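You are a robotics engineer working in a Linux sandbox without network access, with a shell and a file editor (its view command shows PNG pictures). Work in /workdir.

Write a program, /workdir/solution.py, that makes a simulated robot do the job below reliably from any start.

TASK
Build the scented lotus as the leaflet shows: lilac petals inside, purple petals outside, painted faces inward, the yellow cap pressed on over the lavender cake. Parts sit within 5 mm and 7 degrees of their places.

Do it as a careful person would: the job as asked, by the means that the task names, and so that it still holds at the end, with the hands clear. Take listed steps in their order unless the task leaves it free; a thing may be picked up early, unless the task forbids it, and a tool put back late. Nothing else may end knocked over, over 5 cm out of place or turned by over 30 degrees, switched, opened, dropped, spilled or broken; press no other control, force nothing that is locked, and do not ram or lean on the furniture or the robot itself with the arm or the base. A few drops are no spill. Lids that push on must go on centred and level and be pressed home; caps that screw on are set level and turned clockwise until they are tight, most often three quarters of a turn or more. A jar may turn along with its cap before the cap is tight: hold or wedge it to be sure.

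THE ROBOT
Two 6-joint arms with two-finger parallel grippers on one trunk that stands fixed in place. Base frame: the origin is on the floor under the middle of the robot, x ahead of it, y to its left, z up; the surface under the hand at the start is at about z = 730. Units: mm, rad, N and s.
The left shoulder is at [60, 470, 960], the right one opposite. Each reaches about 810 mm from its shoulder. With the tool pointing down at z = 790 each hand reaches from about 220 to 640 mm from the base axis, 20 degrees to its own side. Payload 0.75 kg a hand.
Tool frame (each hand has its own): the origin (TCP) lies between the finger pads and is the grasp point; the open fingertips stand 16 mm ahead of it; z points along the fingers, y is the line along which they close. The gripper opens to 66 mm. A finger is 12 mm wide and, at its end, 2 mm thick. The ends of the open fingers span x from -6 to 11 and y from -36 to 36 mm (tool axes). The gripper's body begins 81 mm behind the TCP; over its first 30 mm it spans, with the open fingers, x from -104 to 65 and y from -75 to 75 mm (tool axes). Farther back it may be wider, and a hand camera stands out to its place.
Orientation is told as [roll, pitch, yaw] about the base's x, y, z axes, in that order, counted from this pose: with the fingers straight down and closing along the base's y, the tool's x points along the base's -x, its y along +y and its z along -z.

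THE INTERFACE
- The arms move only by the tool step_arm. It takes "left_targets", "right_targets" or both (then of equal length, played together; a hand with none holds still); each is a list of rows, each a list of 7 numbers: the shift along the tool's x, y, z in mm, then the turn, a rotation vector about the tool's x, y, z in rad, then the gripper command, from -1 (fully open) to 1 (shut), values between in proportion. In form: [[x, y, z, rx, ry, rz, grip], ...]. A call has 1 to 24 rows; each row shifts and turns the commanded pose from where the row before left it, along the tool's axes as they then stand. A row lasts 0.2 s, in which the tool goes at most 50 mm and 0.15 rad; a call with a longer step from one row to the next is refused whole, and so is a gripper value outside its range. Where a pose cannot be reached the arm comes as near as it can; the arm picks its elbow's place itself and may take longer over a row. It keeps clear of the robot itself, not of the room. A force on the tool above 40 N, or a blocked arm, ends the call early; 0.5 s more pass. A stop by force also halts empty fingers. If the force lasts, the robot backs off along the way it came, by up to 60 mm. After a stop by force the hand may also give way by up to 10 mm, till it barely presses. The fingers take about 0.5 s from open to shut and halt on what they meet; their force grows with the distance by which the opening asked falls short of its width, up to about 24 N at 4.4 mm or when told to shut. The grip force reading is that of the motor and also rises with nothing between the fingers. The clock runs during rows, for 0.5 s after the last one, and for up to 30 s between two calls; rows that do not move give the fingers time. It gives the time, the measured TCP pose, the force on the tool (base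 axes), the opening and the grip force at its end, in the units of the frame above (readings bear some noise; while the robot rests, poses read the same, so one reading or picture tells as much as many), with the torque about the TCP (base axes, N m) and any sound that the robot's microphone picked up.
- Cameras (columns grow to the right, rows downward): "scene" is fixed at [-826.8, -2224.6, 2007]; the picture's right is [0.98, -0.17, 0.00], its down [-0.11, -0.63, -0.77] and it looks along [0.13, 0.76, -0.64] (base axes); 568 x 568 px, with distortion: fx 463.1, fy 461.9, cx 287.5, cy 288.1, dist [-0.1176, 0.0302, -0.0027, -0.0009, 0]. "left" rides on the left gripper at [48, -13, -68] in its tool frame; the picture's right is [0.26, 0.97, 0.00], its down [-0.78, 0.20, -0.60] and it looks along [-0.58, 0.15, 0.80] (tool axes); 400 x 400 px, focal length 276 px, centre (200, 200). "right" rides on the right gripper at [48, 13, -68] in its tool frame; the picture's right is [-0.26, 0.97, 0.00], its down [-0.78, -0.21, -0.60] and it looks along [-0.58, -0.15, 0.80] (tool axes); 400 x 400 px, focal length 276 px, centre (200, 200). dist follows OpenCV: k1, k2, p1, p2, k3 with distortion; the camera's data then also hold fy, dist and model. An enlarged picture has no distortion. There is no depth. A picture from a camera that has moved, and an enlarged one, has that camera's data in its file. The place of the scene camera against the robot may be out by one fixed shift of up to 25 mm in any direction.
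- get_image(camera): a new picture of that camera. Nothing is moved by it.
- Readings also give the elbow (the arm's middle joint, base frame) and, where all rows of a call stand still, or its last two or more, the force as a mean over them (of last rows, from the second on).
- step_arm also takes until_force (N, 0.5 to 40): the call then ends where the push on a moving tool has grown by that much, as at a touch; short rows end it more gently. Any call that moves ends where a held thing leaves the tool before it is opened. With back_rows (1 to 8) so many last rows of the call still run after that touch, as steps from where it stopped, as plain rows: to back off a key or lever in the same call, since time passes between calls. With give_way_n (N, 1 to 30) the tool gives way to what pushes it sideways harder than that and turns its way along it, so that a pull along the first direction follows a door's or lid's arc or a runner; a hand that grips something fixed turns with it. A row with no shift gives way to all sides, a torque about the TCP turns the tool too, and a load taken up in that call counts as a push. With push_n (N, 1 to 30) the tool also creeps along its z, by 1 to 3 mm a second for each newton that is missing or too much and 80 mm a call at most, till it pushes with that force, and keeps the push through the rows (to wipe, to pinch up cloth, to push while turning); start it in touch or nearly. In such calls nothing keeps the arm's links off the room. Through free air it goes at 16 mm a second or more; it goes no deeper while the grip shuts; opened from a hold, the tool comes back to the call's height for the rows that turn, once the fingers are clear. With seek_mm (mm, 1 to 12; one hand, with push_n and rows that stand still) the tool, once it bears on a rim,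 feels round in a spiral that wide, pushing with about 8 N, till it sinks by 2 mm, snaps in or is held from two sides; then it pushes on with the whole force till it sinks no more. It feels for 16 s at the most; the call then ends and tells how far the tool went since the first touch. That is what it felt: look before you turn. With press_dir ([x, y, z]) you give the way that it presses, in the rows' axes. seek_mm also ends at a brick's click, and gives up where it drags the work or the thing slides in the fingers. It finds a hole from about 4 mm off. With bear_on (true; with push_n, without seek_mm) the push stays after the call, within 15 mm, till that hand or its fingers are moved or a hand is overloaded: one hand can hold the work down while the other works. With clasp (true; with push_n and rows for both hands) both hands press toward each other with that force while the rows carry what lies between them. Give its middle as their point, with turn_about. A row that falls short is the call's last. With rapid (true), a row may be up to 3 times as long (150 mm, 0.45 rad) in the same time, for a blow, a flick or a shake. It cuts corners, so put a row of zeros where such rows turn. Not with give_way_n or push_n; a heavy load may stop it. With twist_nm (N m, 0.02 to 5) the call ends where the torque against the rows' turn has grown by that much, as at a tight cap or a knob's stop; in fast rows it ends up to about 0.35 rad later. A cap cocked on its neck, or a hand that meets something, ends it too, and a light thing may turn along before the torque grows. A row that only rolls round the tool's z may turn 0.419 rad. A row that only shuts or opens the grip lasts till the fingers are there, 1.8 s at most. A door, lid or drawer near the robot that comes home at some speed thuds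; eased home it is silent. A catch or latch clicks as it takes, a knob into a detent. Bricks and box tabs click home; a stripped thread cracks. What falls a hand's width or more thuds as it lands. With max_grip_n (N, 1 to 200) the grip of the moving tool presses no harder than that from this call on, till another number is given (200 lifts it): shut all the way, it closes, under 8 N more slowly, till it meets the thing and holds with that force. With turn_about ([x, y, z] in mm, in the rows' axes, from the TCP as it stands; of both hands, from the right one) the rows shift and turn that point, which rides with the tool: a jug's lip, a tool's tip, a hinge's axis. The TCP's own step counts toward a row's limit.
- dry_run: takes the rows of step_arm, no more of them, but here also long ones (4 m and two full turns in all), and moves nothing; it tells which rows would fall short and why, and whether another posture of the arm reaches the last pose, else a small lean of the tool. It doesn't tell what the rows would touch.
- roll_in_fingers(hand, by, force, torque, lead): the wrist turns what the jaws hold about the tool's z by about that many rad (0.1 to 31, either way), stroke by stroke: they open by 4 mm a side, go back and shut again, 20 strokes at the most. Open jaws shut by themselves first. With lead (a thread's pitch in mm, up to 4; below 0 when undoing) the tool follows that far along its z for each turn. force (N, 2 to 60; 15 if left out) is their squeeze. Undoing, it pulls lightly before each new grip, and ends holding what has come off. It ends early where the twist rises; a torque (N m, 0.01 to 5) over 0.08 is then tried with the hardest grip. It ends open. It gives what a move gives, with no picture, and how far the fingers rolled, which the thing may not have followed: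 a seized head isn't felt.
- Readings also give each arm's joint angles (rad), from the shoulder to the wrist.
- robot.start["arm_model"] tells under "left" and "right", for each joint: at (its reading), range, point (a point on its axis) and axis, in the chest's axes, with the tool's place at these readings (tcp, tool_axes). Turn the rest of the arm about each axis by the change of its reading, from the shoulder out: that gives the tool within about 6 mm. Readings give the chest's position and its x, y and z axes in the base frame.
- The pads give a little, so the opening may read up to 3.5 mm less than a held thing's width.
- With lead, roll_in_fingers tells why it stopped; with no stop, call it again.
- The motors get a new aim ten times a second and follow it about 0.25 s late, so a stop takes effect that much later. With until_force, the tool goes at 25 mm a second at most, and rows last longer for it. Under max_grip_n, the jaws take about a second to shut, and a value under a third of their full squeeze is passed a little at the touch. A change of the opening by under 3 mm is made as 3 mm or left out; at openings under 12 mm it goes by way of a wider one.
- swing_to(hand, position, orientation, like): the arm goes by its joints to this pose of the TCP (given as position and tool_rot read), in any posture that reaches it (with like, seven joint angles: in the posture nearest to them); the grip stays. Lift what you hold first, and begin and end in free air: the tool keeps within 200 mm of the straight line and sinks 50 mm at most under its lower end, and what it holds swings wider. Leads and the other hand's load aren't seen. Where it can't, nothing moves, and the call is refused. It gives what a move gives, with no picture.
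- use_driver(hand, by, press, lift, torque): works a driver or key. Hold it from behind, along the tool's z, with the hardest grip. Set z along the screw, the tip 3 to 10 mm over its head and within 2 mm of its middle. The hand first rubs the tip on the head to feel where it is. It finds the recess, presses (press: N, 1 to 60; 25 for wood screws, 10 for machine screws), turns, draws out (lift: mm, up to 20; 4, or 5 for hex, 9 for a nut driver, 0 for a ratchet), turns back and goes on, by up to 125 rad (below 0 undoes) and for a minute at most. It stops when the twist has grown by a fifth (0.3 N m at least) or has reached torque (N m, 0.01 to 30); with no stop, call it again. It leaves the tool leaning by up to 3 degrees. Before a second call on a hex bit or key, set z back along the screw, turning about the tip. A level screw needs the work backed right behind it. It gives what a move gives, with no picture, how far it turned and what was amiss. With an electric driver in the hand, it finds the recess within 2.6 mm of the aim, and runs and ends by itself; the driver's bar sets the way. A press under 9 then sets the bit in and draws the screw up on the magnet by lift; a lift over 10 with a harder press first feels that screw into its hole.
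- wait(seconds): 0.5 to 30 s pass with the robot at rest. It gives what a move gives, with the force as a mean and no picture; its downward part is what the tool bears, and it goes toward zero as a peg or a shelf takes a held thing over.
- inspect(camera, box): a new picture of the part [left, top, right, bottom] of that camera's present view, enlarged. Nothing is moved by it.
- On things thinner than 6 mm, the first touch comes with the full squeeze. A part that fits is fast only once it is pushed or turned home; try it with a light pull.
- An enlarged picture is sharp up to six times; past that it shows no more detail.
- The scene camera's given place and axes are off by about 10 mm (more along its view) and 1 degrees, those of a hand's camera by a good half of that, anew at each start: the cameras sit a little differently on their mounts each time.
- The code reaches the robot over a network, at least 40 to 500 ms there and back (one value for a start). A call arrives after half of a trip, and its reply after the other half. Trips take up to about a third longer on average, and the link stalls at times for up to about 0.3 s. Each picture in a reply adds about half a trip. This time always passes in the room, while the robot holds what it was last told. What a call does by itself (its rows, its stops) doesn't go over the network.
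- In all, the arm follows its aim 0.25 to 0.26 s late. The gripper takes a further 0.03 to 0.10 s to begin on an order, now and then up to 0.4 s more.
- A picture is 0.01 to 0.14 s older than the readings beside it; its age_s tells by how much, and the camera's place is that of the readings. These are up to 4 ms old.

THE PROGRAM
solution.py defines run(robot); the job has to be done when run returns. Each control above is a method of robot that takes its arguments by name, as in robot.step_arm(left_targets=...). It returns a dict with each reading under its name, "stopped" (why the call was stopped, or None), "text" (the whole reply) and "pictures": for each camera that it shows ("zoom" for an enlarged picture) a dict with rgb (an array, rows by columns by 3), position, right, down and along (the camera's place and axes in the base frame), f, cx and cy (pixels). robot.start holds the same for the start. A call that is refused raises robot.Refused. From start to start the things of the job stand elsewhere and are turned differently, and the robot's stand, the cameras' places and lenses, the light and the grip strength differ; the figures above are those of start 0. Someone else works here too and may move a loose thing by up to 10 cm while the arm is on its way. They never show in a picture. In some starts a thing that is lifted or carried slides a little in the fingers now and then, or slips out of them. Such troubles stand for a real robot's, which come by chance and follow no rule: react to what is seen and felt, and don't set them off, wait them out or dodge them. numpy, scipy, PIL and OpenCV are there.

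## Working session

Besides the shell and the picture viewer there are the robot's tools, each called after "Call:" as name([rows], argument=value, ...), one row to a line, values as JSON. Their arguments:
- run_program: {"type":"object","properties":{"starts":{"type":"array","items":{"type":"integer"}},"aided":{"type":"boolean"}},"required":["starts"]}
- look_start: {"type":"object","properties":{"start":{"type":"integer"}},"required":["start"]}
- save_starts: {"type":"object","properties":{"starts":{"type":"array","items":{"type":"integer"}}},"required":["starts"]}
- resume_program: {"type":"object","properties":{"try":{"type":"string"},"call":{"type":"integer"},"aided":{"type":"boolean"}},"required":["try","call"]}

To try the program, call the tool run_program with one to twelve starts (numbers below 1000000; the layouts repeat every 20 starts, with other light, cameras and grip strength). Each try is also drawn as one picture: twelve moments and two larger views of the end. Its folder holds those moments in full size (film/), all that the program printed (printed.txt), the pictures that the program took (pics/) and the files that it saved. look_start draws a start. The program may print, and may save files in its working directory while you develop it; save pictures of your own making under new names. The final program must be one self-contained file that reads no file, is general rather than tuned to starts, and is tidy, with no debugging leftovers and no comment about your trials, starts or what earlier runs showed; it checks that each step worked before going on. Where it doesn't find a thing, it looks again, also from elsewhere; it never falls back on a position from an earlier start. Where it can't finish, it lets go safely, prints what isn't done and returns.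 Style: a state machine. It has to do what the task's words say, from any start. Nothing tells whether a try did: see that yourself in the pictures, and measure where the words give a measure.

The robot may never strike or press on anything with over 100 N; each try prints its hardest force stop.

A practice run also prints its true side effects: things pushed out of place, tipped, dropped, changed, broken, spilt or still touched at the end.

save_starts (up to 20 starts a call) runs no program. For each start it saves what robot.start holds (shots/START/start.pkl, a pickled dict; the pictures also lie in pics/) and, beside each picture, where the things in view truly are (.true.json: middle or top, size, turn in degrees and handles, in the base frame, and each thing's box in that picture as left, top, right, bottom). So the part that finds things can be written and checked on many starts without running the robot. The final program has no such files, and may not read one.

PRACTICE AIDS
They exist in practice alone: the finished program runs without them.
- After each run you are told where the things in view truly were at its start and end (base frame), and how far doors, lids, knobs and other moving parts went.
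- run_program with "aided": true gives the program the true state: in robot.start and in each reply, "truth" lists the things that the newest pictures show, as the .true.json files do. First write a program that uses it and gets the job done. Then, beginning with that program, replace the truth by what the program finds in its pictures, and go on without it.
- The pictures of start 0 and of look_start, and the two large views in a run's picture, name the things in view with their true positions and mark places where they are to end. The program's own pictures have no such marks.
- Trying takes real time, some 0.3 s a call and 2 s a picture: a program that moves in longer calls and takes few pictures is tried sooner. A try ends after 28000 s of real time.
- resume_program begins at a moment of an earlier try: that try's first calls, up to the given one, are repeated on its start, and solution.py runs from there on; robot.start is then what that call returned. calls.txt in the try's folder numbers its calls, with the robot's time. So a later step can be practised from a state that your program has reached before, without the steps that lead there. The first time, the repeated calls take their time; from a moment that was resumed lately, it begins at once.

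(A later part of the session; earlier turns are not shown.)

```bash
cd /workdir && cat src/j_job.py
```

```text
# ----------------------------------------------------------- state machine

PETAL_HEIGHT = 165.0
STATIONS = [  # target against the base (x, y to the arm's side), and azimuth, elevation and distance of the camera
    [(-70, 270, 185, 70, 420), (-150, 220, 165, 62, 340), (-40, 300, 145, 55, 420), (10, 280, 225, 52, 400)],
    [(-150, 80, 140, 75, 380), (-130, 260, 205, 60, 330), (-100, 470, 190, 75, 400), (80, 450, 160, 55, 400),
     (0, 300, 170, 45, 350), (90, 180, 130, 60, 400)],
]


class Job:
    """Each state is a method that does one thing, checks it and returns the next state."""

    def __init__(self, robot):
        self.cell = Cell(robot)
        self.visits = Counter()
        self.arm = self.part = self.grasp = self.goal = self.held = self.origin = None
        self.home, self.turned, self.turn_left, self.axle = None, 0.0, 0.0, 55.0
        self.sequences = {}
        self.shots, self.decoys = [], []
        self.last_seen = self.trouble = None
        self.watched = self.reviewed = False

    def run(self):
        state = self.calibrate
        while state:
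            if self.count(state, 1) > 16:
                state = self.stop if self.trouble else self.give_up
            log("STATE", state.__name__)
            try:
                state = state()
            except Setback as setback:
                print("Setback:", str(setback)[:110], log("SETBACK", setback))
                state = self.recover

    def count(self, state, more=0):
        """How often a state has been entered with this many parts built in."""
        key = state.__name__, len(self.cell.built()), self.trouble
        self.visits[key] += more
        return self.visits[key]

    @property
    def handling(self):
        return HANDLING[self.part.model]

    @property
    def is_round(self):
        return self.part.model in SEATS

    def rest(self, arm):
        if np.abs(arm.resting - arm.q).max() > 0.05:
            self.arm, acting = arm, self.arm
            arm.go(arm.resting)
            self.arm = acting

    def engage(self, arm, opening=WIDE_OPEN):
        """Makes an empty arm the acting one, with the other out of its way."""
        self.rest(arm.other)
        self.arm = arm
        arm.anchor()
        if abs(arm.opening - opening) > 3:
            arm.set_opening(opening)
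        return arm

    def free_arms(self, point):
        arms = [arm for arm in self.cell.arms.values() if arm.load is None]
        return sorted(arms, key=lambda arm: np.linalg.norm(SHOULDER[arm.hand] - point))

    # ----- what comes next

    def choose(self):
        cell = self.cell
        if cell.base is None:
            return self.calibrate
        if cell.base_lost:
            return self.find_base
        if self.held is not None:
            return self.carry
        if self.trouble:
            return self.stop
        model = next((part.model for part in cell.parts if not part.fitted), None)
        if model is None:
            return self.stop if self.reviewed else self.review
        for self.part in cell.loose(model):
            if self.part.seat is not None and any(np.allclose(self.part.seat, seat) for seat in proper_seats(model)):
                return self.check
        if self.last_seen is not None:
            return self.look_near
        if cell.missing() and self.count(self.survey) < (2 if cell.loose(model) else 4):
            return self.survey
        if not cell.loose(model):
            return self.give_up
        cell.unseen, self.reviewed = 0.0, False
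        self.part = min(cell.loose(model), key=lambda part: (part.holder is not None, np.linalg.norm(cell.pose(part)[:2, 3])))
        if self.is_round:
            self.goal = Goal(SEATS[model], cell.base)
            return self.examine
        seat, turn_wanted = next(step for step in self.sequence(model) if not cell.is_taken(step[0], cell.built()))
        self.goal, self.turn_left = Goal(seat, cell.base), turn_wanted - self.base_turn()
        return self.turn_base if abs(self.turn_left) > rad(12) and self.part.holder is not None else self.plan

    def sequence(self, model):
        """The seats for one kind of petal, each with the turn of the base that brings it to hand."""
        if model not in self.sequences:
            middle = np.mean([self.cell.pose(part)[:3, 3] for part in self.cell.loose(model)], 0)
            towards = heading(min(SHOULDER.values(), key=lambda s: np.linalg.norm(s - middle)) - self.home[:3, 3])
            handy = min(range(model is PURPLE, 10, 2), key=lambda k: abs(wrap(heading(self.home[:, 0]) + rad(36) * k - towards)))
            self.sequences[model] = [(PETAL_SEATS[(handy + 2 * step) % 10], -rad(72) * step) for step in range(5)][::1 if model is LILAC else -1]
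        return self.sequences[model]

    def base_turn(self):
        """How far the base stands turned from its first pose, whole turns included."""
        self.turned += wrap(heading(self.cell.base[:, 0]) - heading(self.home[:, 0]) - self.turned)
        return self.turned

    def plan(self):
        cell, part = self.cell, self.part
        if self.is_round:
            plan = plan_across(cell, part, part.place, [self.goal])
        elif part.holder is None and part.seat is None:
            plan = plan_across(cell, part, part.place, parking_goals(cell, part))
        else:
            plan = plan_by_faces(cell, part, [self.goal]) or plan_by_faces(cell, part, parking_goals(cell, part) * (part.seat is None))
        if not plan:
            return self.make_room
        self.grasp, self.goal = plan
        log("grasp", self.grasp.arm.hand, self.grasp.grip[:3, 2], self.grasp.cost, self.grasp.opening, self.goal.target[:3, 3])
        return self.approach

    def make_room(self):
        """Parks in an outer socket the petal that stands nearest to a part that no arm can get at."""
        cell, spot = self.cell, apply(self.cell.pose(self.part), self.part.model.middle)
        near = [(np.linalg.norm((part.place[:3, 3] - spot)[:2]), part) for part in cell.parts if part.holder is not None and part is not self.part]
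        distance, petal = min(near, key=lambda entry: entry[0], default=(np.inf, None))
        plan = distance < 140 and plan_by_faces(cell, petal, parking_goals(cell, petal)[::2])
        if not plan:
            raise Setback(f"no arm can get at the {self.part.model.name}")
        self.part, (self.grasp, self.goal) = petal, plan
        return self.approach

    # ----- getting to know the scene

    def shoot(self, arm):
        self.shots.append((arm, arm.q, arm.opening, self.cell.robot.get_image(camera=arm.hand)["pictures"][arm.hand]))
        return self.views()[-1]

    def views(self):
        return [arm.view(picture, q, opening) for arm, q, opening, picture in self.shots]

    def calibrate(self):
        cell = self.cell
        for arm in cell.arms.values():
            self.arm = arm
            arm.anchor()
            if self.count(self.calibrate) > 1:
                arm.face(np.array([450, -SIDE[arm.hand] * 60 * self.count(self.calibrate), TABLE]), [(np.pi, rad(70), d) for d in (420, 360)])
            self.shoot(arm)
            calibrate_mount(arm, self.shots[-1][3])
        centre, score = spot_base(self.views(), cell.rig.level)
        if score < 0.2:
            raise Setback("the base is not in view")
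        self.shots = []
        cell.lay_out(centre)
        for arm in cell.arms.values():
            self.arm, towards, sightings = arm, heading(SHOULDER[arm.hand] - centre), 0
            for aside, elevation, distance in ((0, 68, 300), (45, 55, 340), (-40, 60, 320), (20, 50, 300), (-20, 75, 340)):
                sides = [(towards + rad(aside * f), rad(elevation - e), distance + 4 * e) for f in (1, 0.7, 0.4) for e in (0, 8, 14)]
                if sightings < 3 and arm.face(centre + 25 * Z, sides) is not None:
                    self.shoot(arm)
                    if arm.hand not in cell.rig.mounts:
                        calibrate_mount(arm, self.shots[-1][3])
                    if calibrate_on_base(arm, self.views()[-1]):
                        centre, sightings = cell.rig.base()[:3, 3], sightings + 1
            self.rest(arm)
            if sightings < 2:
                raise Setback(f"the {arm.hand} camera does not make out the base")
        cell.base = self.home = cell.rig.base()
        for arm in cell.arms.values():
            arm.tone = board_tone([view for view, shot in zip(self.views(), self.shots) if shot[0] is arm], cell.base)
        cell.lay_out(cell.base[:3, 3])
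        return self.survey

    def survey(self):
        """Looks over both halves of the board, from other sides each time."""
        cell, tries = self.cell, self.count(self.survey) - 1
        cell.unseen = PETAL_HEIGHT if len(cell.holders) < 10 else 0.0
        for arm in cell.arms.values():
            side = -SIDE[self.engage(arm).hand]
            for x, y, azimuth, elevation, distance in STATIONS[tries % 2]:
                sides = [(side * rad(azimuth + 20 * (tries // 2)), rad(elevation - e), distance - d) for e in (0, 6, 12) for d in (0, 40, 80)]
                if arm.face(self.home[:3, 3] + [x, side * y, 35], sides) is not None:
                    self.shoot(arm)
        self.take_stock(floor_grid(self.home[:3, 3] - 70 * X, (260, 620)), (15,), 0.3)
        return self.choose

    def look_near(self):
        """Looks for a part round the place where it was last."""
        cell, spot, self.last_seen = self.cell, self.last_seen * [1, 1, 0] + self.cell.rig.level * Z, None
        arm, ways = self.engage(self.free_arms(spot)[0]), []
        sides = arm.vantages(spot[None] + 20 * Z, cell.screen(), (72, 60, 50), (380, 320))
        for _ in range(3):
            way = arm.face(spot + 20 * Z, [s for s in sides if all(direction(*s[:2]) @ w < np.cos(rad(28)) for w in ways)])
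            if way is not None:
                ways.append(way)
                self.shoot(arm)
        grid = floor_grid(spot, (200, 200))
        self.take_stock(grid[grid[:, 0, 0] < self.home[0, 3] + 190], (8, 22, 42), 0.45)
        return self.choose

    def take_stock(self, grid, heights, least):
        """Gives a place to each missing part that the pictures taken show."""
        cell, views = self.cell, self.views()
        for part in cell.missing() if views and grid.size else ():
            if part.model in SEATS:
                found = [(score - 0.25 * sum(np.linalg.norm(point - decoy) < 30 for decoy in self.decoys), point)
                         for score, point in round_candidates(views, part.model, grid, heights)]
                score, point = max(found, key=lambda f: f[0], default=(0, None))
                log("found", part.model.name, *found)
                if score > least:
                    part.place = shift(*point - part.model.middle)
        if views and grid.size and any(part.model not in SEATS for part in cell.missing()):
            for model, pose in find_petals(cell, views, grid):
                cell.add_petal(model, pose)
        log("parts", *[(p.model.name[:3], p.place[:3, 3].round(), round(heading(p.place[:, 0]) * 57)) for p in cell.parts if p.place is not None])
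        if all(part.model in SEATS for part in cell.missing()) or cell.built():
            self.shots = []

    def lose(self, part, where):
        part.place = part.holder = part.seat = None
        self.last_seen, self.shots = where, []

    def find_base(self):
        """Looks for the base afresh; of the five ways in which it fits, the petals built in tell the right one."""
        cell = self.cell
        arms = self.free_arms(cell.base[:3, 3])
        tries, acting = self.count(self.find_base) - 1, self.arm
        arm = self.engage(arms[tries % len(arms)])
        middle = cell.base[:3, 3] + 30 * Z
        sides = arm.vantages(middle[None], lambda points, eye: np.zeros(1), (72, 60, 50), (400, 340))
        if arm.face(middle, sides[tries // 2 % 5:]) is not None:
            view = arm.look()
            fit = search_base(view, cell.rig.level)
            if fit is not None:
                cell.base = level_pose(max((same_way(fit.pose, cell.base) @ turn(Z, rad(72) * k) for k in range(5)),
                                           key=lambda pose: petal_agreement(cell, view, pose)), cell.rig.level)
                sight_base(cell, [view], loose=8)
        if self.held is not None:
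            self.rest(arm)
            self.arm = acting
        return self.choose

    def examine(self):
        """Looks closely at a round part from two sides to learn how it stands or lies."""
        cell, part, model = self.cell, self.part, self.part.model
        middle, ways, wide, close = apply(cell.pose(part), model.middle), [], [], []
        arm, ball = self.engage(self.free_arms(middle)[0]), 1.3 * model.radius * np.vstack([np.eye(3), -np.eye(3)[:2]])
        for _ in range(2):
            sides = arm.vantages(middle + ball, cell.screen([part]), (62, 48, 76, 36), (200, 260, 330, 400))
            way = arm.face(middle, [s for s in sides if all(direction(*s[:2]) @ w < np.cos(rad(35)) for w in ways)])
            if way is None:
                break
            ways.append(way)
            wide.append(arm.look())
            heights = (middle[2] - cell.rig.level,) if len(wide) == 1 else range(3, 64, 6)
            found = round_candidates(wide, model, floor_grid(middle * [1, 1, 0] + cell.rig.level * Z, (45, 45)), heights)
            if not found:
                break
            middle = found[0][1]
            close.append(arm.zoom(middle + 1.5 * ball))
        fit = close and sight_posture(cell, close, part, middle)
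        if not fit or fit.match < 0.45:
            self.decoys.append(middle)
            self.lose(part, middle)
            raise Setback(f"the {model.name} is not where it was")
        part.place, part.seat = squared(model, fit.pose), None
        if model is CAKE and part.place[2, 2] < 0:
            part.place = part.place @ about(model.middle, np.pi * Y)
        log("examined", apply(part.place, model.middle), part.place[:3, 2], middle)
        if is_home(model, inverse(self.goal.target) @ part.place) and self.count(self.examine) % 2 == 0:
            part.place, part.seat = None, self.goal.seat
            return self.check
        return self.plan

    # ----- turning the base

    def turn_base(self):
        cell = self.cell
        handles = [k for k in range(1, 10, 2) if not cell.is_taken(PETAL_SEATS[k], cell.riders())]
        strokes = base_strokes(cell, handles, self.home[:3, 3], self.turn_left, self.axle)
        if not strokes:
            return self.plan
        stroke, arm = strokes[0], self.engage(strokes[0].arm, SOCKET_OPENING)
        log("stroke", arm.hand, stroke.grip[:3, 2], stroke.grip[:3, 0], stroke.cost)
        arm.go(arm.joints_for(cell.base @ stroke.grip @ shift(0, 0, -40)))
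        planned = cell.base
        seen = sight_base(cell, [arm.look()])
        arm.slide(seen @ stroke.grip, 8)
        arm.settle(seen @ stroke.grip, PAD, (1.5, 2.5, 2.5))
< truncated lines 301-321 >
...arm.pose @ shift(0, 0, -40), pivot=PAD)
        sight_base(cell, [arm.look()], loose=10)
        log("base now", gap(self.home, cell.base) * [1, 1, 1, 57.3, 57.3, 57.3])
        return self.choose

    # ----- taking a part

    def take_poses(self):
        """The tool's pose just clear of the part and its pose on the part."""
        arm, part, pose = self.arm, self.part, self.cell.pose(self.part)
        if not self.grasp.by_faces:
            tool = (squared(part.model, pose) if self.is_round else pose) @ self.grasp.take @ self.grasp.grip
            tool = arm.nearest(tool, apply(tool, PAD))
            return tool @ shift(0, 0, -45), tool
        foot, tool = apply(pose, 10 * Z), pose @ self.grasp.grip
        if part.holder is not None:
            tool = about(foot, 0.6 * swing(pose[:3, 2], Z)) @ tool
        tool, over_tip = arm.nearest(tool, foot), apply(pose, (part.model.length + 20) * Z)
        return arm.nearest(shift(*over_tip - apply(tool, PAD)) @ tool, over_tip), tool

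    def approach(self):
        part, cell = self.part, self.cell
        arm = self.engage(self.grasp.arm, self.grasp.opening)
        above = self.take_poses()[0]
        arm.go(arm.joints_for(arm.taking_in(above, cell.pose(part)[:3, 3]) if self.grasp.by_faces else above))
        if part.seat is not None:
            views = [arm.look()]
            fit, error = sight_seated(cell, views, part, sight_base(cell, views))
            if fit.match < 0.5:
                self.lose(part, cell.pose(part)[:3, 3])
                raise Setback(f"the {part.model.name} is not in its socket")
            return self.take
        if part.holder is not None:
            fit, seat = sight_stand(cell, [arm.look()], part)
            cell.holders[part.holder] = level_pose(fit.pose, cell.rig.level) if fit.match > 0.55 else cell.holders[part.holder]
        else:
            fit, seat = sight_loose(cell, [arm.look(), arm.zoom(apply(part.place, part.model.points), 20)], part), np.eye(4)
        log("loose", fit.match, fit.count, gap(part.place, fit.pose @ seat) * [1, 1, 1, 57, 57, 57], apply(fit.pose @ seat, part.model.middle))
        if fit.match < 0.55:
            self.lose(part, part.place[:3, 3])
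            raise Setback(f"the {part.model.name} is not where it was")
        part.place = fit.pose @ seat
        return self.take

    def take(self):
        arm, part, grasp = self.arm, self.part, self.grasp
        above, tool = self.take_poses()
        if np.linalg.norm(apply(above, PAD) - apply(arm.pose, PAD)) > 3:
            arm.slide(above, 8, PAD)
        arm.slide(tool, 10, PAD)
        arm.settle(tool, PAD, (2, 2, 2) if grasp.by_faces else (1.5, 1.5, 1.0))
        arm.shut(self.handling.squeeze)
        log("grip", arm.opening, self.cell.reading[arm.hand + "_grasp_force"])
        if not self.holding():
            raise Setback(f"the {part.model.name} is not between the fingers")
        pose = self.cell.pose(part)
        self.held = inverse(grasp.grip) if grasp.by_faces else inverse(arm.pose) @ pose @ grasp.take
        self.held[1, 3] = 0
        way_out = pose[:3, 2] if grasp.by_faces and part.holder is None else Z
        self.origin = pose, arm.pose, (part.place, part.holder, part.seat)
        arm.load, part.place, part.holder, part.seat = apply(self.held, part.model.points), None, None, None
        arm.slide(shift(*32 * way_out) @ arm.pose, 5, apply(self.held, 10 * Z))
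        return self.carry

    def holding(self):
        return max(self.grasp.width - 5, 1.2) < self.grasp.arm.opening < self.grasp.width + 4

    # ----- putting it in

    def tool_over(self, height):
        """The tool pose at which the held part stands so high over its goal."""
        goal = self.goal
        target = lifted(goal.target, height) if goal.base is None else goal.target @ shift(0, 0, height)
        if self.is_round:
            planned = target @ self.grasp.put @ self.grasp.grip @ self.held
            target = frame(rotation(swing(planned[:3, 2], target[:3, 2])) @ planned[:3, :3], target[:3, 3])
        return target @ inverse(self.held)

    def hover(self):
        return self.tool_over(self.handling.travel + 16)

    def offset(self):
        """The held part's pose against its goal."""
        return inverse(self.goal.target) @ self.arm.pose @ self.held

    def carry(self):
        self.arm = arm = self.grasp.arm
        self.rest(arm.other)
        self.watched = False
        if self.goal.base is not None:
            self.goal.base = self.cell.base
        q = arm.joints_for(self.hover())
        path = None if q is None else arm.route(q)
        if path is None:
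            return self.put_away
        arm.play(path)
        return self.post_lookout if self.grasp.by_faces else self.align

    def post_lookout(self):
        """The own camera sees a petal that is held by its faces edge-on, so the other hand's camera comes to see its face."""
        arm, pose = self.arm, self.arm.pose @ self.held
        blade = apply(pose, self.part.model.points[self.part.model.points[:, 2] < self.handling.hold])
        sides = arm.other.vantages(blade, self.cell.screen(extra=[arm.body]), (45, 33, 57), (300, 360, 250), pose[:3, 0])
        self.arm = arm.other
        self.arm.anchor()
        self.watched = self.arm.face(blade.mean(0), sides[:45]) is not None
        log("lookout", self.watched, unit(self.arm.camera[:3, 3] - blade.mean(0)), unit(self.arm.camera[:3, 3] - blade.mean(0)) @ pose[:3, 0])
        self.arm = arm
        return self.align

    def measure(self):
        """Sights the held part and, in the same pictures, the base."""
        cell, arm, model, goal = self.cell, self.arm, self.part.model, self.goal
        pose, bodies = arm.pose @ self.held, []
        views = own = [arm.look(), arm.zoom(apply(pose, np.array(list(product((-20, 20), (-20, 20), (-12, 28))))))]
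        if goal.base is not None:
            goal.base = sight_base(cell, own, [(model, pose)])
            bodies = [(BASE, goal.base)]
        if self.watched:
            views = [arm.other.zoom(np.vstack([apply(pose, model.points), base_outline(goal.base)]))]
            fit = fit_base(cell, views, [(model, pose), arm.body])
            if fit.match > 0.5:
                views[0].pose = goal.base @ inverse(fit.pose) @ views[0].pose
            bodies.append(arm.body)
        held = sight_held(arm, views, model, self.held, cell.screen(extra=bodies), own * self.watched) if self.holding() else None
        if held is None:
            raise Setback(f"the {model.name} does not show in the hand")
        self.held, arm.load = held, apply(held, model.points)

    def align(self):
        self.measure()
        move = gap(self.arm.pose @ self.held, self.hover() @ self.held)
        log("offset", self.offset()[:3, 3], move[3:] * 57)
        if self.arm.joints_for(self.tool_over(0)) is None:
            return self.put_away
        if np.linalg.norm(move[:3]) > 8 or np.linalg.norm(move[3:]) > rad(4):
            self.arm.slide(self.hover(), 5)
            return self.align
        return self.set_down if self.goal.base is None else self.enter

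    def lower(self, *heights, force=0.0):
        """Takes the held part through these heights over its goal; tells the height that it has reached."""
        arm, target = self.arm, self.goal.target
        stops = [arm.pose, *(self.tool_over(height) for height in heights)]
        lines = [arm.line(a, b, 5.5) for a, b in zip(stops, stops[1:])]
        if None in lines:
            raise Setback(f"the {arm.hand} arm cannot reach the place of the {self.part.model.name}")
        arm.follow(sum(lines, []), force=-force * target[:3, 2], point=self.held[:3, 3])
        log("lower", heights[-1], force, self.offset()[:3, 3], target[:3, :3].T @ self.cell.reading[arm.hand + "_wrist_force"], arm.opening, self.cell.reading.get("heard"))
        return self.offset()[2, 3]

    def enter(self):
        travel = self.handling.travel
        self.lower(travel + 10, travel + 4.5)
        self.arm.settle(self.tool_over(travel + 4.5), self.held[:3, 3], (1.2, 1.2, 3), 2)
        log("mouth", self.offset()[:3, 3])
        return self.back_off if self.lower(max(travel - 8, 0)) > 0.77 * travel else self.press

    def back_off(self):
        self.arm.slide(shift(*6 * self.goal.target[:3, 2]) @ self.arm.pose, 6)
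        self.arm.slide(self.hover(), 6)
        return self.align if self.count(self.back_off) % 4 else self.put_away

    def press(self):
        model, handling = self.part.model, self.handling
        for force in range(0, handling.push + 1, 4):
            height = self.lower(-2 if handling.push else -0.5, force=force)
            if model is CAP and "snap" in self.cell.reading.get("heard", ""):
                break
            if height > handling.travel * 0.6 and force or np.hypot(*self.offset()[:2, 3]) > 7:
                return self.back_off
        if model not in (CAKE, CAP):
            self.measure()
            log("pressed", self.offset()[:3, 3], self.offset()[:3, 2] * 57)
            if not is_home(model, self.offset(), 1 if model is CUP else 1.4):
                return self.back_off
        return self.release

    def set_down(self):
        self.lower(6, -1.5)
        return self.release

    def put_away(self):
        """Gets rid of a part that cannot be fitted as it is held, so that it can be taken anew."""
        cell, arm, part, (place, tool, _) = self.cell, self.grasp.arm, self.part, self.origin
        self.arm = arm
        if not self.is_round:
            room = arm.room(alone=True)
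            costs = [(posture_cost(room, [arm.joints_for(goal.target @ shift(0, 0, z) @ inverse(self.held)) for z in (25, 40)]) +
                      3 * np.allclose(goal.seat, self.goal.seat), goal) for goal in parking_goals(cell, part)]
            cost, self.goal = min(costs, key=lambda entry: entry[0], default=(np.inf, self.goal))
            if cost == np.inf:
                raise Setback(f"no socket can take the {part.model.name}")
            return self.carry
        tool = lifted(tool, apply(place, part.model.points)[:, 2].min() - apply(tool, arm.load)[:, 2].min())
        arm.go(arm.joints_for(lifted(tool, 30)))
        arm.slide(tool, 4)
        self.goal = Goal(tool @ self.held)
        return self.release

    def release(self):
        arm, part, goal = self.arm, self.part, self.goal
        arm.relax()
        arm.set_opening(min(arm.opening + (11 if self.grasp.by_faces else 7), WIDE_OPEN))
        arm.load = self.held = None
        part.place, part.seat = (goal.seat, None) if goal.base is None else (None, goal.seat)
        way_out = 90 * goal.target[:3, 2] if self.grasp.by_faces else 40 * Z if self.is_round else -50 * arm.pose[:3, 2]
        arm.slide(shift(*way_out) @ arm.pose, 10, PAD)
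        return self.choose

    # ----- checking

    def check(self):
        """Looks at a part in its seat from the side; one that twice does not seem home is taken anew."""
        cell, part, model = self.cell, self.part, self.part.model
        pose, again = cell.pose(part), self.count(self.check) % 2 == 0
        points = apply(pose, model.points[model.points[:, 2] > self.handling.travel])
        for arm in self.arm, self.arm.other:
            distances, normal = ((220, 280), None) if self.is_round else ((280, 340), pose[:3, 0])
            sides = arm.vantages(points, cell.screen([part]), (50, 40, 62), distances, normal)
            if self.engage(arm).face(points.mean(0), sides[3 * again:]) is not None:
                break
        views = [arm.look(), arm.zoom(np.vstack([points, pose[:3, 3]]))]
        fit, error = sight_seated(cell, views, part, sight_base(cell, views))
        part.fitted = fit.match > 0.5 and is_home(model, error)
        if again and not part.fitted:
            if fit.match > 0.5:
                part.seat = part.seat @ error
            else:
                self.lose(part, pose[:3, 3])
            raise Setback(f"the {model.name} does not sit home")
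        return self.choose

    def review(self):
        """Looks at the whole flower from both sides; what does not plainly sit home is checked closely."""
        cell, doubtful = self.cell, self.cell.parts[2:]
        outline = np.vstack([apply(cell.pose(part), part.model.points) for part in cell.parts])
        for skip, arm in product((1, 2), cell.arms.values()):
            sides = arm.vantages(outline, cell.screen(cell.parts), (58, 48), (400, 350))
            if doubtful and self.engage(arm).face(outline.mean(0), sides[skip:]) is not None:
                views = [arm.look(), arm.zoom(outline)]
                base = sight_base(cell, views)
                for part in list(doubtful):
                    fit, error = sight_seated(cell, views, part, base)
                    if fit.match > 0.55 and fit.count > 60 and is_home(part.model, error):
                        doubtful.remove(part)
        for part in doubtful:
            part.fitted = False
        self.reviewed = True
        return self.choose

    # ----- setbacks and the end

    def recover(self):
        """Backs the acting arm out, after sorting out whether it still holds its part."""
        arm, part = self.arm, self.part
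        if self.held is not None and not self.holding():
            at = (self.grasp.arm.pose @ self.held)[:3, 3]
            self.grasp.arm.load = self.held = None
            if self.goal.base is not None and np.linalg.norm(at - self.goal.target[:3, 3]) < self.handling.travel:
                part.seat = self.goal.seat
            elif np.linalg.norm(at - self.origin[0][:3, 3]) < 18:
                part.place, part.holder, part.seat = self.origin[2]
            else:
                self.lose(part, at)
        if arm is not None:
            arm.anchor()
            way_out = -70 * arm.pose[:3, 2]
            if arm.load is not None:
                way_out = 30 * ((arm.pose @ self.held)[:3, 2] if self.grasp.by_faces else Z)
            elif arm.opening < WIDE_OPEN - 3:
                arm.set_opening(min(arm.opening + 12, WIDE_OPEN))
            if arm.room()(arm.q) < 50:
                arm.follow(arm.line(arm.pose, shift(*way_out) @ arm.pose, 8, PAD) or [arm.q])
        return self.choose

    def give_up(self):
        """Puts down what is in the hand before the job is broken off."""
        self.trouble = "broken off"
        return self.stop if self.held is None else self.put_away

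    def stop(self):
        cell = self.cell
        undone = [part.model.name for part in cell.parts if not part.fitted]
        for arm in cell.arms.values():
            try:
                if arm.load is not None:
                    arm.lay_down()
                self.rest(arm)
            except Setback as setback:
                print(f"The {arm.hand} arm is not clear: {setback}")
        print("Not done, not built in: " + ", ".join(undone) if undone else "The lotus is built.")


def run(robot):
    Job(robot).run()
```

```bash
cd /workdir && sed -n 295,325p src/j_job.py; cat src/a_geo.py src/b_vis.py
```

```text
        log("stroke", arm.hand, stroke.grip[:3, 2], stroke.grip[:3, 0], stroke.cost)
        arm.go(arm.joints_for(cell.base @ stroke.grip @ shift(0, 0, -40)))
        planned = cell.base
        seen = sight_base(cell, [arm.look()])
        arm.slide(seen @ stroke.grip, 8)
        arm.settle(seen @ stroke.grip, PAD, (1.5, 2.5, 2.5))
        cell.base_lost = True
        arm.shut(200)
        width = arm.opening
        if abs(width - 2 * BASE.HALF_SOCKET[1]) > 3:
            raise Setback("the socket is not between the fingers")
        grip, correction = inverse(seen) @ arm.pose, seen @ inverse(planned)
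        for leg in stroke.legs:
            way = (leg[-1] @ grip)[:3, 3] - (leg[-2] @ grip)[:3, 3]
            drag = BASE_DRAG * unit(way) * min(1, np.linalg.norm(way)) * (leg is stroke.legs[0] or leg is stroke.legs[-1])
            path = [arm.joints_near(correction @ pose @ grip, apply(pose @ grip, PAD)) for pose in leg]
            if any(q is None for q in path):
                break
            arm.follow(path, force=drag, point=PAD)
            cell.base = level_pose(arm.pose @ inverse(grip), cell.rig.level)
            log("leg", arm.opening, gap(correction @ leg[-1] @ grip, arm.pose) * [1, 1, 1, 57, 57, 57], cell.reading[arm.hand + "_wrist_force"], cell.reading[arm.hand + "_torque"])
            if abs(arm.opening - width) > 1.8:
                self.axle = min(self.axle + 10, 75)
                break
        arm.relax()
        arm.set_opening(SOCKET_OPENING)
        arm.slide(arm.pose @ shift(0, 0, -40), pivot=PAD)
        sight_base(cell, [arm.look()], loose=10)
        log("base now", gap(self.home, cell.base) * [1, 1, 1, 57.3, 57.3, 57.3])
        return self.choose

from collections import Counter
from dataclasses import dataclass, replace
from itertools import product, takewhile

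import cv2
import numpy as np
from scipy.spatial.transform import Rotation

# ---------------------------------------------------------------- geometry

X, Y, Z = np.eye(3)
rad = np.radians


def unit(v):
    return v / (np.linalg.norm(v, axis=-1, keepdims=True) + 1e-12)


def wrap(angle, period=2 * np.pi):
    return (angle + period / 2) % period - period / 2


def heading(v):
    return np.arctan2(v[1], v[0])


def direction(azimuth, elevation=0.0):
    flat = np.cos(elevation)
    return np.array([flat * np.cos(azimuth), flat * np.sin(azimuth), np.sin(elevation)])


def rotation(vector):
    return cv2.Rodrigues(np.asarray(vector, float))[0]


def rotation_vector(R):
    return Rotation.from_matrix(R).as_rotvec()


def frame(R=np.eye(3), p=(0, 0, 0)):
    T = np.eye(4)
    T[:3, :3], T[:3, 3] = R, p
    return T


def shift(x, y, z):
    return frame(p=(x, y, z))


def turn(axis, angle):
    return frame(rotation(axis * angle))


def inverse(T):
    return frame(T[:3, :3].T, -T[:3, :3].T @ T[:3, 3])


def apply(T, points):
    return points @ T[:3, :3].T + T[:3, 3]


def gap(A, B):
    """Shift and turn (outer axes) that take pose A to pose B."""
    return np.r_[B[:3, 3] - A[:3, 3], rotation_vector(B[:3, :3] @ A[:3, :3].T)]


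def nudge(T, step):
    return frame(rotation(step[3:]) @ T[:3, :3], T[:3, 3] + step[:3])


def lifted(T, height):
    return shift(0, 0, height) @ T


def about(pivot, vector):
    """A turn by this rotation vector about a point."""
    R = rotation(vector)
    return frame(R, pivot - R @ pivot)


def swing(a, b):
    """The shortest rotation vector that takes direction a to direction b."""
    normal = np.cross(a, b)
    return unit(normal) * np.arctan2(np.linalg.norm(normal), a @ b)


def skew(v):
    return np.array([[0, -v[2], v[1]], [v[2], 0, -v[0]], [-v[1], v[0], 0]])


def nearest_rotation(columns):
    u, _, v = np.linalg.svd(np.array(columns, float).T)
    return u @ v


# -------------------------------------------------------------- kinematics

HANDS = ("left", "right")
SIDE = {"left": -1, "right": 1}
SHOULDER = {"left": np.array([60, 470, 960.0]), "right": np.array([60, -470, 960.0])}
UPPER_ARM, UPPER_BEND, FOREARM, HAND_LENGTH = 305.85, 0.196, 300.0, 199.7
JOINT_MIN = np.array([-2.95, -1.7, 0.36, -2.4, 0.22, -2.98])
JOINT_MAX = np.array([2.95, 1.17, 2.9, 2.4, 2.12, 2.98])
STIFFNESS = np.array([140, 260, 260, 100, 200, 50]) * 1000.0
DOWN = turn(Y, np.pi)
MOUNT = {
    "left": frame(nearest_rotation([[.26, .97, 0], [-.78, .2, -.6], [-.58, .15, .8]]), [48, -13, -68]),
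    "right": frame(nearest_rotation([[-.26, .97, 0], [-.78, -.21, -.6], [-.58, -.15, .8]]), [48, 13, -68]),
}


def chain(hand, q):
    """Tool pose, joint axes and a point on each axis."""
    s = SIDE[hand]
    waist = rotation(Z * s * q[0])
    fore = waist @ rotation(Y * (q[1] + q[2]))
    rolled = fore @ rotation(Z * s * q[3])
    pitched = rolled @ rotation(Y * q[4])
    elbow = SHOULDER[hand] + UPPER_ARM * direction(s * q[0], np.pi / 2 - q[1] - UPPER_BEND)
    wrist = elbow + FOREARM * fore[:, 2]
    tool = frame(pitched @ rotation(Z * s * q[5]), wrist + HAND_LENGTH * pitched[:, 2])
    axes = np.array([s * Z, waist[:, 1], waist[:, 1], s * fore[:, 2], rolled[:, 1], s * pitched[:, 2]])
    return tool, axes, np.array([SHOULDER[hand], SHOULDER[hand], elbow, wrist, wrist, wrist])


def forward(hand, q):
    return chain(hand, q)[0]


def jacobian(hand, q, point):
    _, axes, origins = chain(hand, q)
    return np.vstack([np.cross(axes, point - origins).T, axes.T])


def backward(hand, T):
    """Joint angles for a tool pose, elbow up and wrist pitched down; None if it is too far."""
    s = SIDE[hand]
    wrist = T[:3, 3] - HAND_LENGTH * T[:3, 2] - SHOULDER[hand]
    c = (wrist @ wrist - UPPER_ARM ** 2 - FOREARM ** 2) / (2 * UPPER_ARM * FOREARM)
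    if abs(c) > 1:
        return None
    bend, azimuth = np.arccos(c), heading(wrist)
    lean = np.arctan2(np.hypot(*wrist[:2]), wrist[2]) - np.arctan2(FOREARM * np.sin(bend), UPPER_ARM + FOREARM * c)
    M = (rotation(Z * azimuth) @ rotation(Y * (lean + bend))).T @ T[:3, :3]
    return np.array([s * azimuth, lean - UPPER_BEND, bend + UPPER_BEND, s * heading(M[:, 2]),
                     np.arccos(np.clip(M[2, 2], -1, 1)), s * np.arctan2(M[2, 1], -M[2, 0])])


def hand_moment(hand, q):
    """Per joint: the lever of the hand's weight, in hand lengths."""
    tool, axes, _ = chain(hand, q)
    return axes @ np.cross(tool[:3, 2], -Z)


# ------------------------------------------------------------------ vision

class View:
    """A picture with the estimated pose of its camera and a mask of the hand's own fingers."""

    def __init__(self, picture, pose, tone=None):
        self.rgb = picture["rgb"].astype(np.float32)
        self.pose, self.tone = pose, tone
        self.f = picture["f"]
        self.centre = np.array([picture["cx"], picture["cy"]]) - 0.5
        r, g, b = np.moveaxis(self.rgb, 2, 0)
        channels = np.dstack([0.3 * r + 0.5 * g + 0.2 * b, 0.7 * (g - 0.5 * (r + b)), 0.4 * (r - b)])
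        self.channels = cv2.GaussianBlur(channels, (0, 0), 0.8)
        self.free = np.ones(r.shape, np.uint8)

    @property
    def eye(self):
        return self.pose[:3, 3]

    def project(self, points):
        local = (points - self.eye) @ self.pose[:3, :3]
        return local[..., :2] / np.maximum(local[..., 2:], 1.0) * self.f + self.centre

    def rays(self, pixels):
        flat = (pixels - self.centre) / self.f
        return unit(np.concatenate([flat, np.ones_like(flat[..., :1])], -1) @ self.pose[:3, :3].T)

    def hit_level(self, pixels, height):
        rays = self.rays(pixels)
        return self.eye + rays * (height - self.eye[2]) / np.minimum(rays[..., 2:], -1e-3)

    def cover(self, corners, margin=3):
        """Marks the convex body with these corners as hiding what lies behind it."""
        hull = cv2.convexHull(np.clip(self.project(corners), -2e4, 2e4).astype(np.int32))
        cv2.fillConvexPoly(self.free, hull, 0)
        cv2.polylines(self.free, [hull], True, 0, 2 * margin)

    def shows(self, points):
        return sample(self.free.astype(np.float32), self.project(points), cv2.BORDER_CONSTANT) > 0.99


def sample(image, pixels, border=cv2.BORDER_REPLICATE):
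    flat = np.clip(pixels, -1e4, 1e4).astype(np.float32).reshape(-1, 2)
    count = len(flat)
    grid = np.resize(flat, (count // 1024 + 1, 1024, 2))
    values = cv2.remap(image, grid, None, cv2.INTER_LINEAR, borderMode=border)
    return values.reshape(-1, *image.shape[2:])[:count].reshape(pixels.shape[:-1] + image.shape[2:])


# A model's edges are rows of: point, tangent, the direction of the brighter side (or zeros),
# the normals of the two faces that meet there, and the kind of edge.
RIDGE, CREASE, SUNKEN = 0, 1, 2
NONE = np.zeros(3)


def segment(a, b, count, normals=(NONE, NONE), kind=RIDGE, bright=NONE, trim=0.8):
    length = np.linalg.norm(b - a)
    along = (b - a) / length
    points = a + np.outer(trim + (np.arange(count) + 0.5) / count * (length - 2 * trim), along)
    return np.hstack([points, np.tile(np.r_[along, bright, normals[0], normals[1], kind], (count, 1))])


def circle(radius, height, first, second, kind=RIDGE, bright=(0, 0), count=48):
    """An edge round the z axis; its normals are given as (outward, upward)."""
    out = np.array([direction(a) for a in (np.arange(count) + 0.5) * 2 * np.pi / count])
    parts = [r * out + z * Z for r, z in ((radius, height), bright, first, second)]
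    return np.hstack([parts[0], np.cross(Z, out), *parts[1:], np.full((count, 1), kind)])


def moved(T, edges):
    vectors = (edges[:, :15].reshape(-1, 5, 3) @ T[:3, :3].T).reshape(-1, 15)
    vectors[:, :3] += T[:3, 3]
    return np.hstack([vectors, edges[:, 15:]])


def facing(edges, eye):
    sight = unit(eye - edges[:, :3])
    first, second = (edges[:, 9:12] * sight).sum(1), (edges[:, 12:15] * sight).sum(1)
    return edges[np.where(edges[:, 15] == CREASE, np.minimum(first, second), np.maximum(first, second)) > 0.06]


def behind_box(points, eye, pose, low, high, skip=0.3):
    """Which points the box hides from the eye."""
    back = inverse(pose)
    start = apply(back, points)
    way = apply(back, eye) - start
    length = np.linalg.norm(way, axis=1)
    way = way / length[:, None] + 1e-9
    a, b = (low - start) / way, (high - start) / way
    enter, leave = np.minimum(a, b).max(1), np.maximum(a, b).min(1)
    return (enter < leave) & (leave > skip) & (enter < length)


def behind_cylinder(points, eye, radius, low, high):
    """Which points a cylinder round the z axis hides from the eye."""
    way = eye - points
    limits = np.clip((np.array([low, high]) - points[:, 2:]) / (way[:, 2:] + 1e-9), 0, 1)
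    nearest = np.clip(-(points * way)[:, :2].sum(1) / ((way[:, :2] ** 2).sum(1) + 1e-9), limits.min(1), limits.max(1))
    return (np.linalg.norm((points + nearest[:, None] * way)[:, :2], axis=1) < radius) & (np.ptp(limits, axis=1) > 0)


def image_normals(view, edges):
    """Pixels of the edge points, their tangents and normals, and which way along the normal is brighter."""
    pixels = view.project(edges[:, :3])
    tangents = (view.project(edges[:, :3] + 0.3 * edges[:, 3:6]) - pixels) / 0.3
    normals = unit(tangents)[:, ::-1] * [-1, 1]
    side = ((view.project(edges[:, :3] + 0.3 * edges[:, 6:9]) - pixels) * normals).sum(1)
    return pixels, tangents, normals, np.sign(side.round(6))


def search_edges(view, edges, reach):
    """For each edge point the five strongest steps in the picture along its normal: offsets and strengths."""
    pixels, tangents, normals, side = image_normals(view, edges)
    stride = unit(tangents) * np.clip(0.5 * np.linalg.norm(tangents, axis=1, keepdims=True), 0.7, 3)
    across = np.arange(-reach - 2, reach + 3)[None, :, None] * normals[:, None]
    profile = sum(sample(view.channels, (pixels + k * stride)[:, None] + across) for k in (-1.5, -0.5, 0.5, 1.5)) / 4
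    slope = (profile[:, 2:] - profile[:, :-2]) / 2
    strength = np.linalg.norm(slope, axis=2) * np.where(side[:, None] * slope[..., 0] < 0, 0.4, 1)
    before, here, after = strength[:, :-2], strength[:, 1:-1], strength[:, 2:]
    peak = (here > before) & (here >= after)
    offsets = np.arange(-reach, reach + 1) + peak * 0.5 * (before - after) / np.minimum(before - 2 * here + after, -1e-6)
    best = np.argsort(-here * peak, 1)[:, :5]
    return normals, np.take_along_axis(offsets, best, 1), np.take_along_axis(here * peak, best, 1)


class Fit:
    """The pose at which a model's edges lie on those of the pictures, coarse to fine.

    'info' is the inverse covariance that the pictures give, 'match' the share of edge points found."""

    def __init__(self, views, model, guess, spread, scales, hidden=None, contrast=2.0):
        self.pose, self.info, self.match, self.count = guess, np.zeros((6, 6)), 0.0, 0
        prior = np.linalg.inv(spread) if np.ndim(spread) == 2 else np.diag(np.asarray(spread, float) ** -2)
        for scale in scales:
            groups = [self._gather(view, model, scale, hidden) for view in views]
            groups = [g for g in groups if g]
            if not groups:
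                self.match = 0.0
                return
            step, pull = np.zeros(6), prior @ gap(self.pose, guess)
            for _ in range(5):
                self.info, push, found = np.zeros((6, 6)), pull.copy(), []
                for rows, offsets, strengths, sigma in groups:
                    trust = strengths ** 2 / (strengths ** 2 + contrast ** 2)
                    votes = trust * np.exp(-0.5 * ((offsets - (rows @ step)[:, None]) / sigma) ** 2)
                    total = votes.sum(1)
                    weight = total / (total + 0.15) * np.sqrt(trust.max(1))
                    self.info += rows.T @ (rows * weight[:, None]) / (4 * sigma ** 2)
                    push += rows.T @ (weight * (votes * offsets).sum(1) / (total + 1e-12)) / (4 * sigma ** 2)
                    found.append(weight)
                step = np.linalg.solve(self.info + prior, push)
            self.pose = nudge(self.pose, step)
            self.match, self.count = np.concatenate(found).mean(), sum(map(len, found))

    def _gather(self, view, model, scale, hidden):
        edges = moved(self.pose, model.edges(apply(inverse(self.pose), view.eye)))
        usable = view.shows(edges[:, :3]) & (np.linalg.norm(np.cross(edges[:, 3:6], unit(edges[:, :3] - view.eye)), axis=1) > 0.15)
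        if hidden:
            usable &= ~hidden(edges[:, :3], view.eye)
        edges = edges[usable]
        if len(edges) < 8:
            return None
        local = apply(inverse(view.pose), edges[:, :3])
        sigma = max(scale * view.f / np.median(local[:, 2]), 0.7)
        normals, offsets, strengths = search_edges(view, edges, int(2.5 * sigma + 2))
        slide = np.c_[normals, -(normals * local[:, :2]).sum(1) / local[:, 2]] * view.f / local[:, 2:] @ view.pose[:3, :3].T
        return np.c_[slide, np.cross(edges[:, :3] - self.pose[:3, 3], slide)], offsets, strengths, sigma
```

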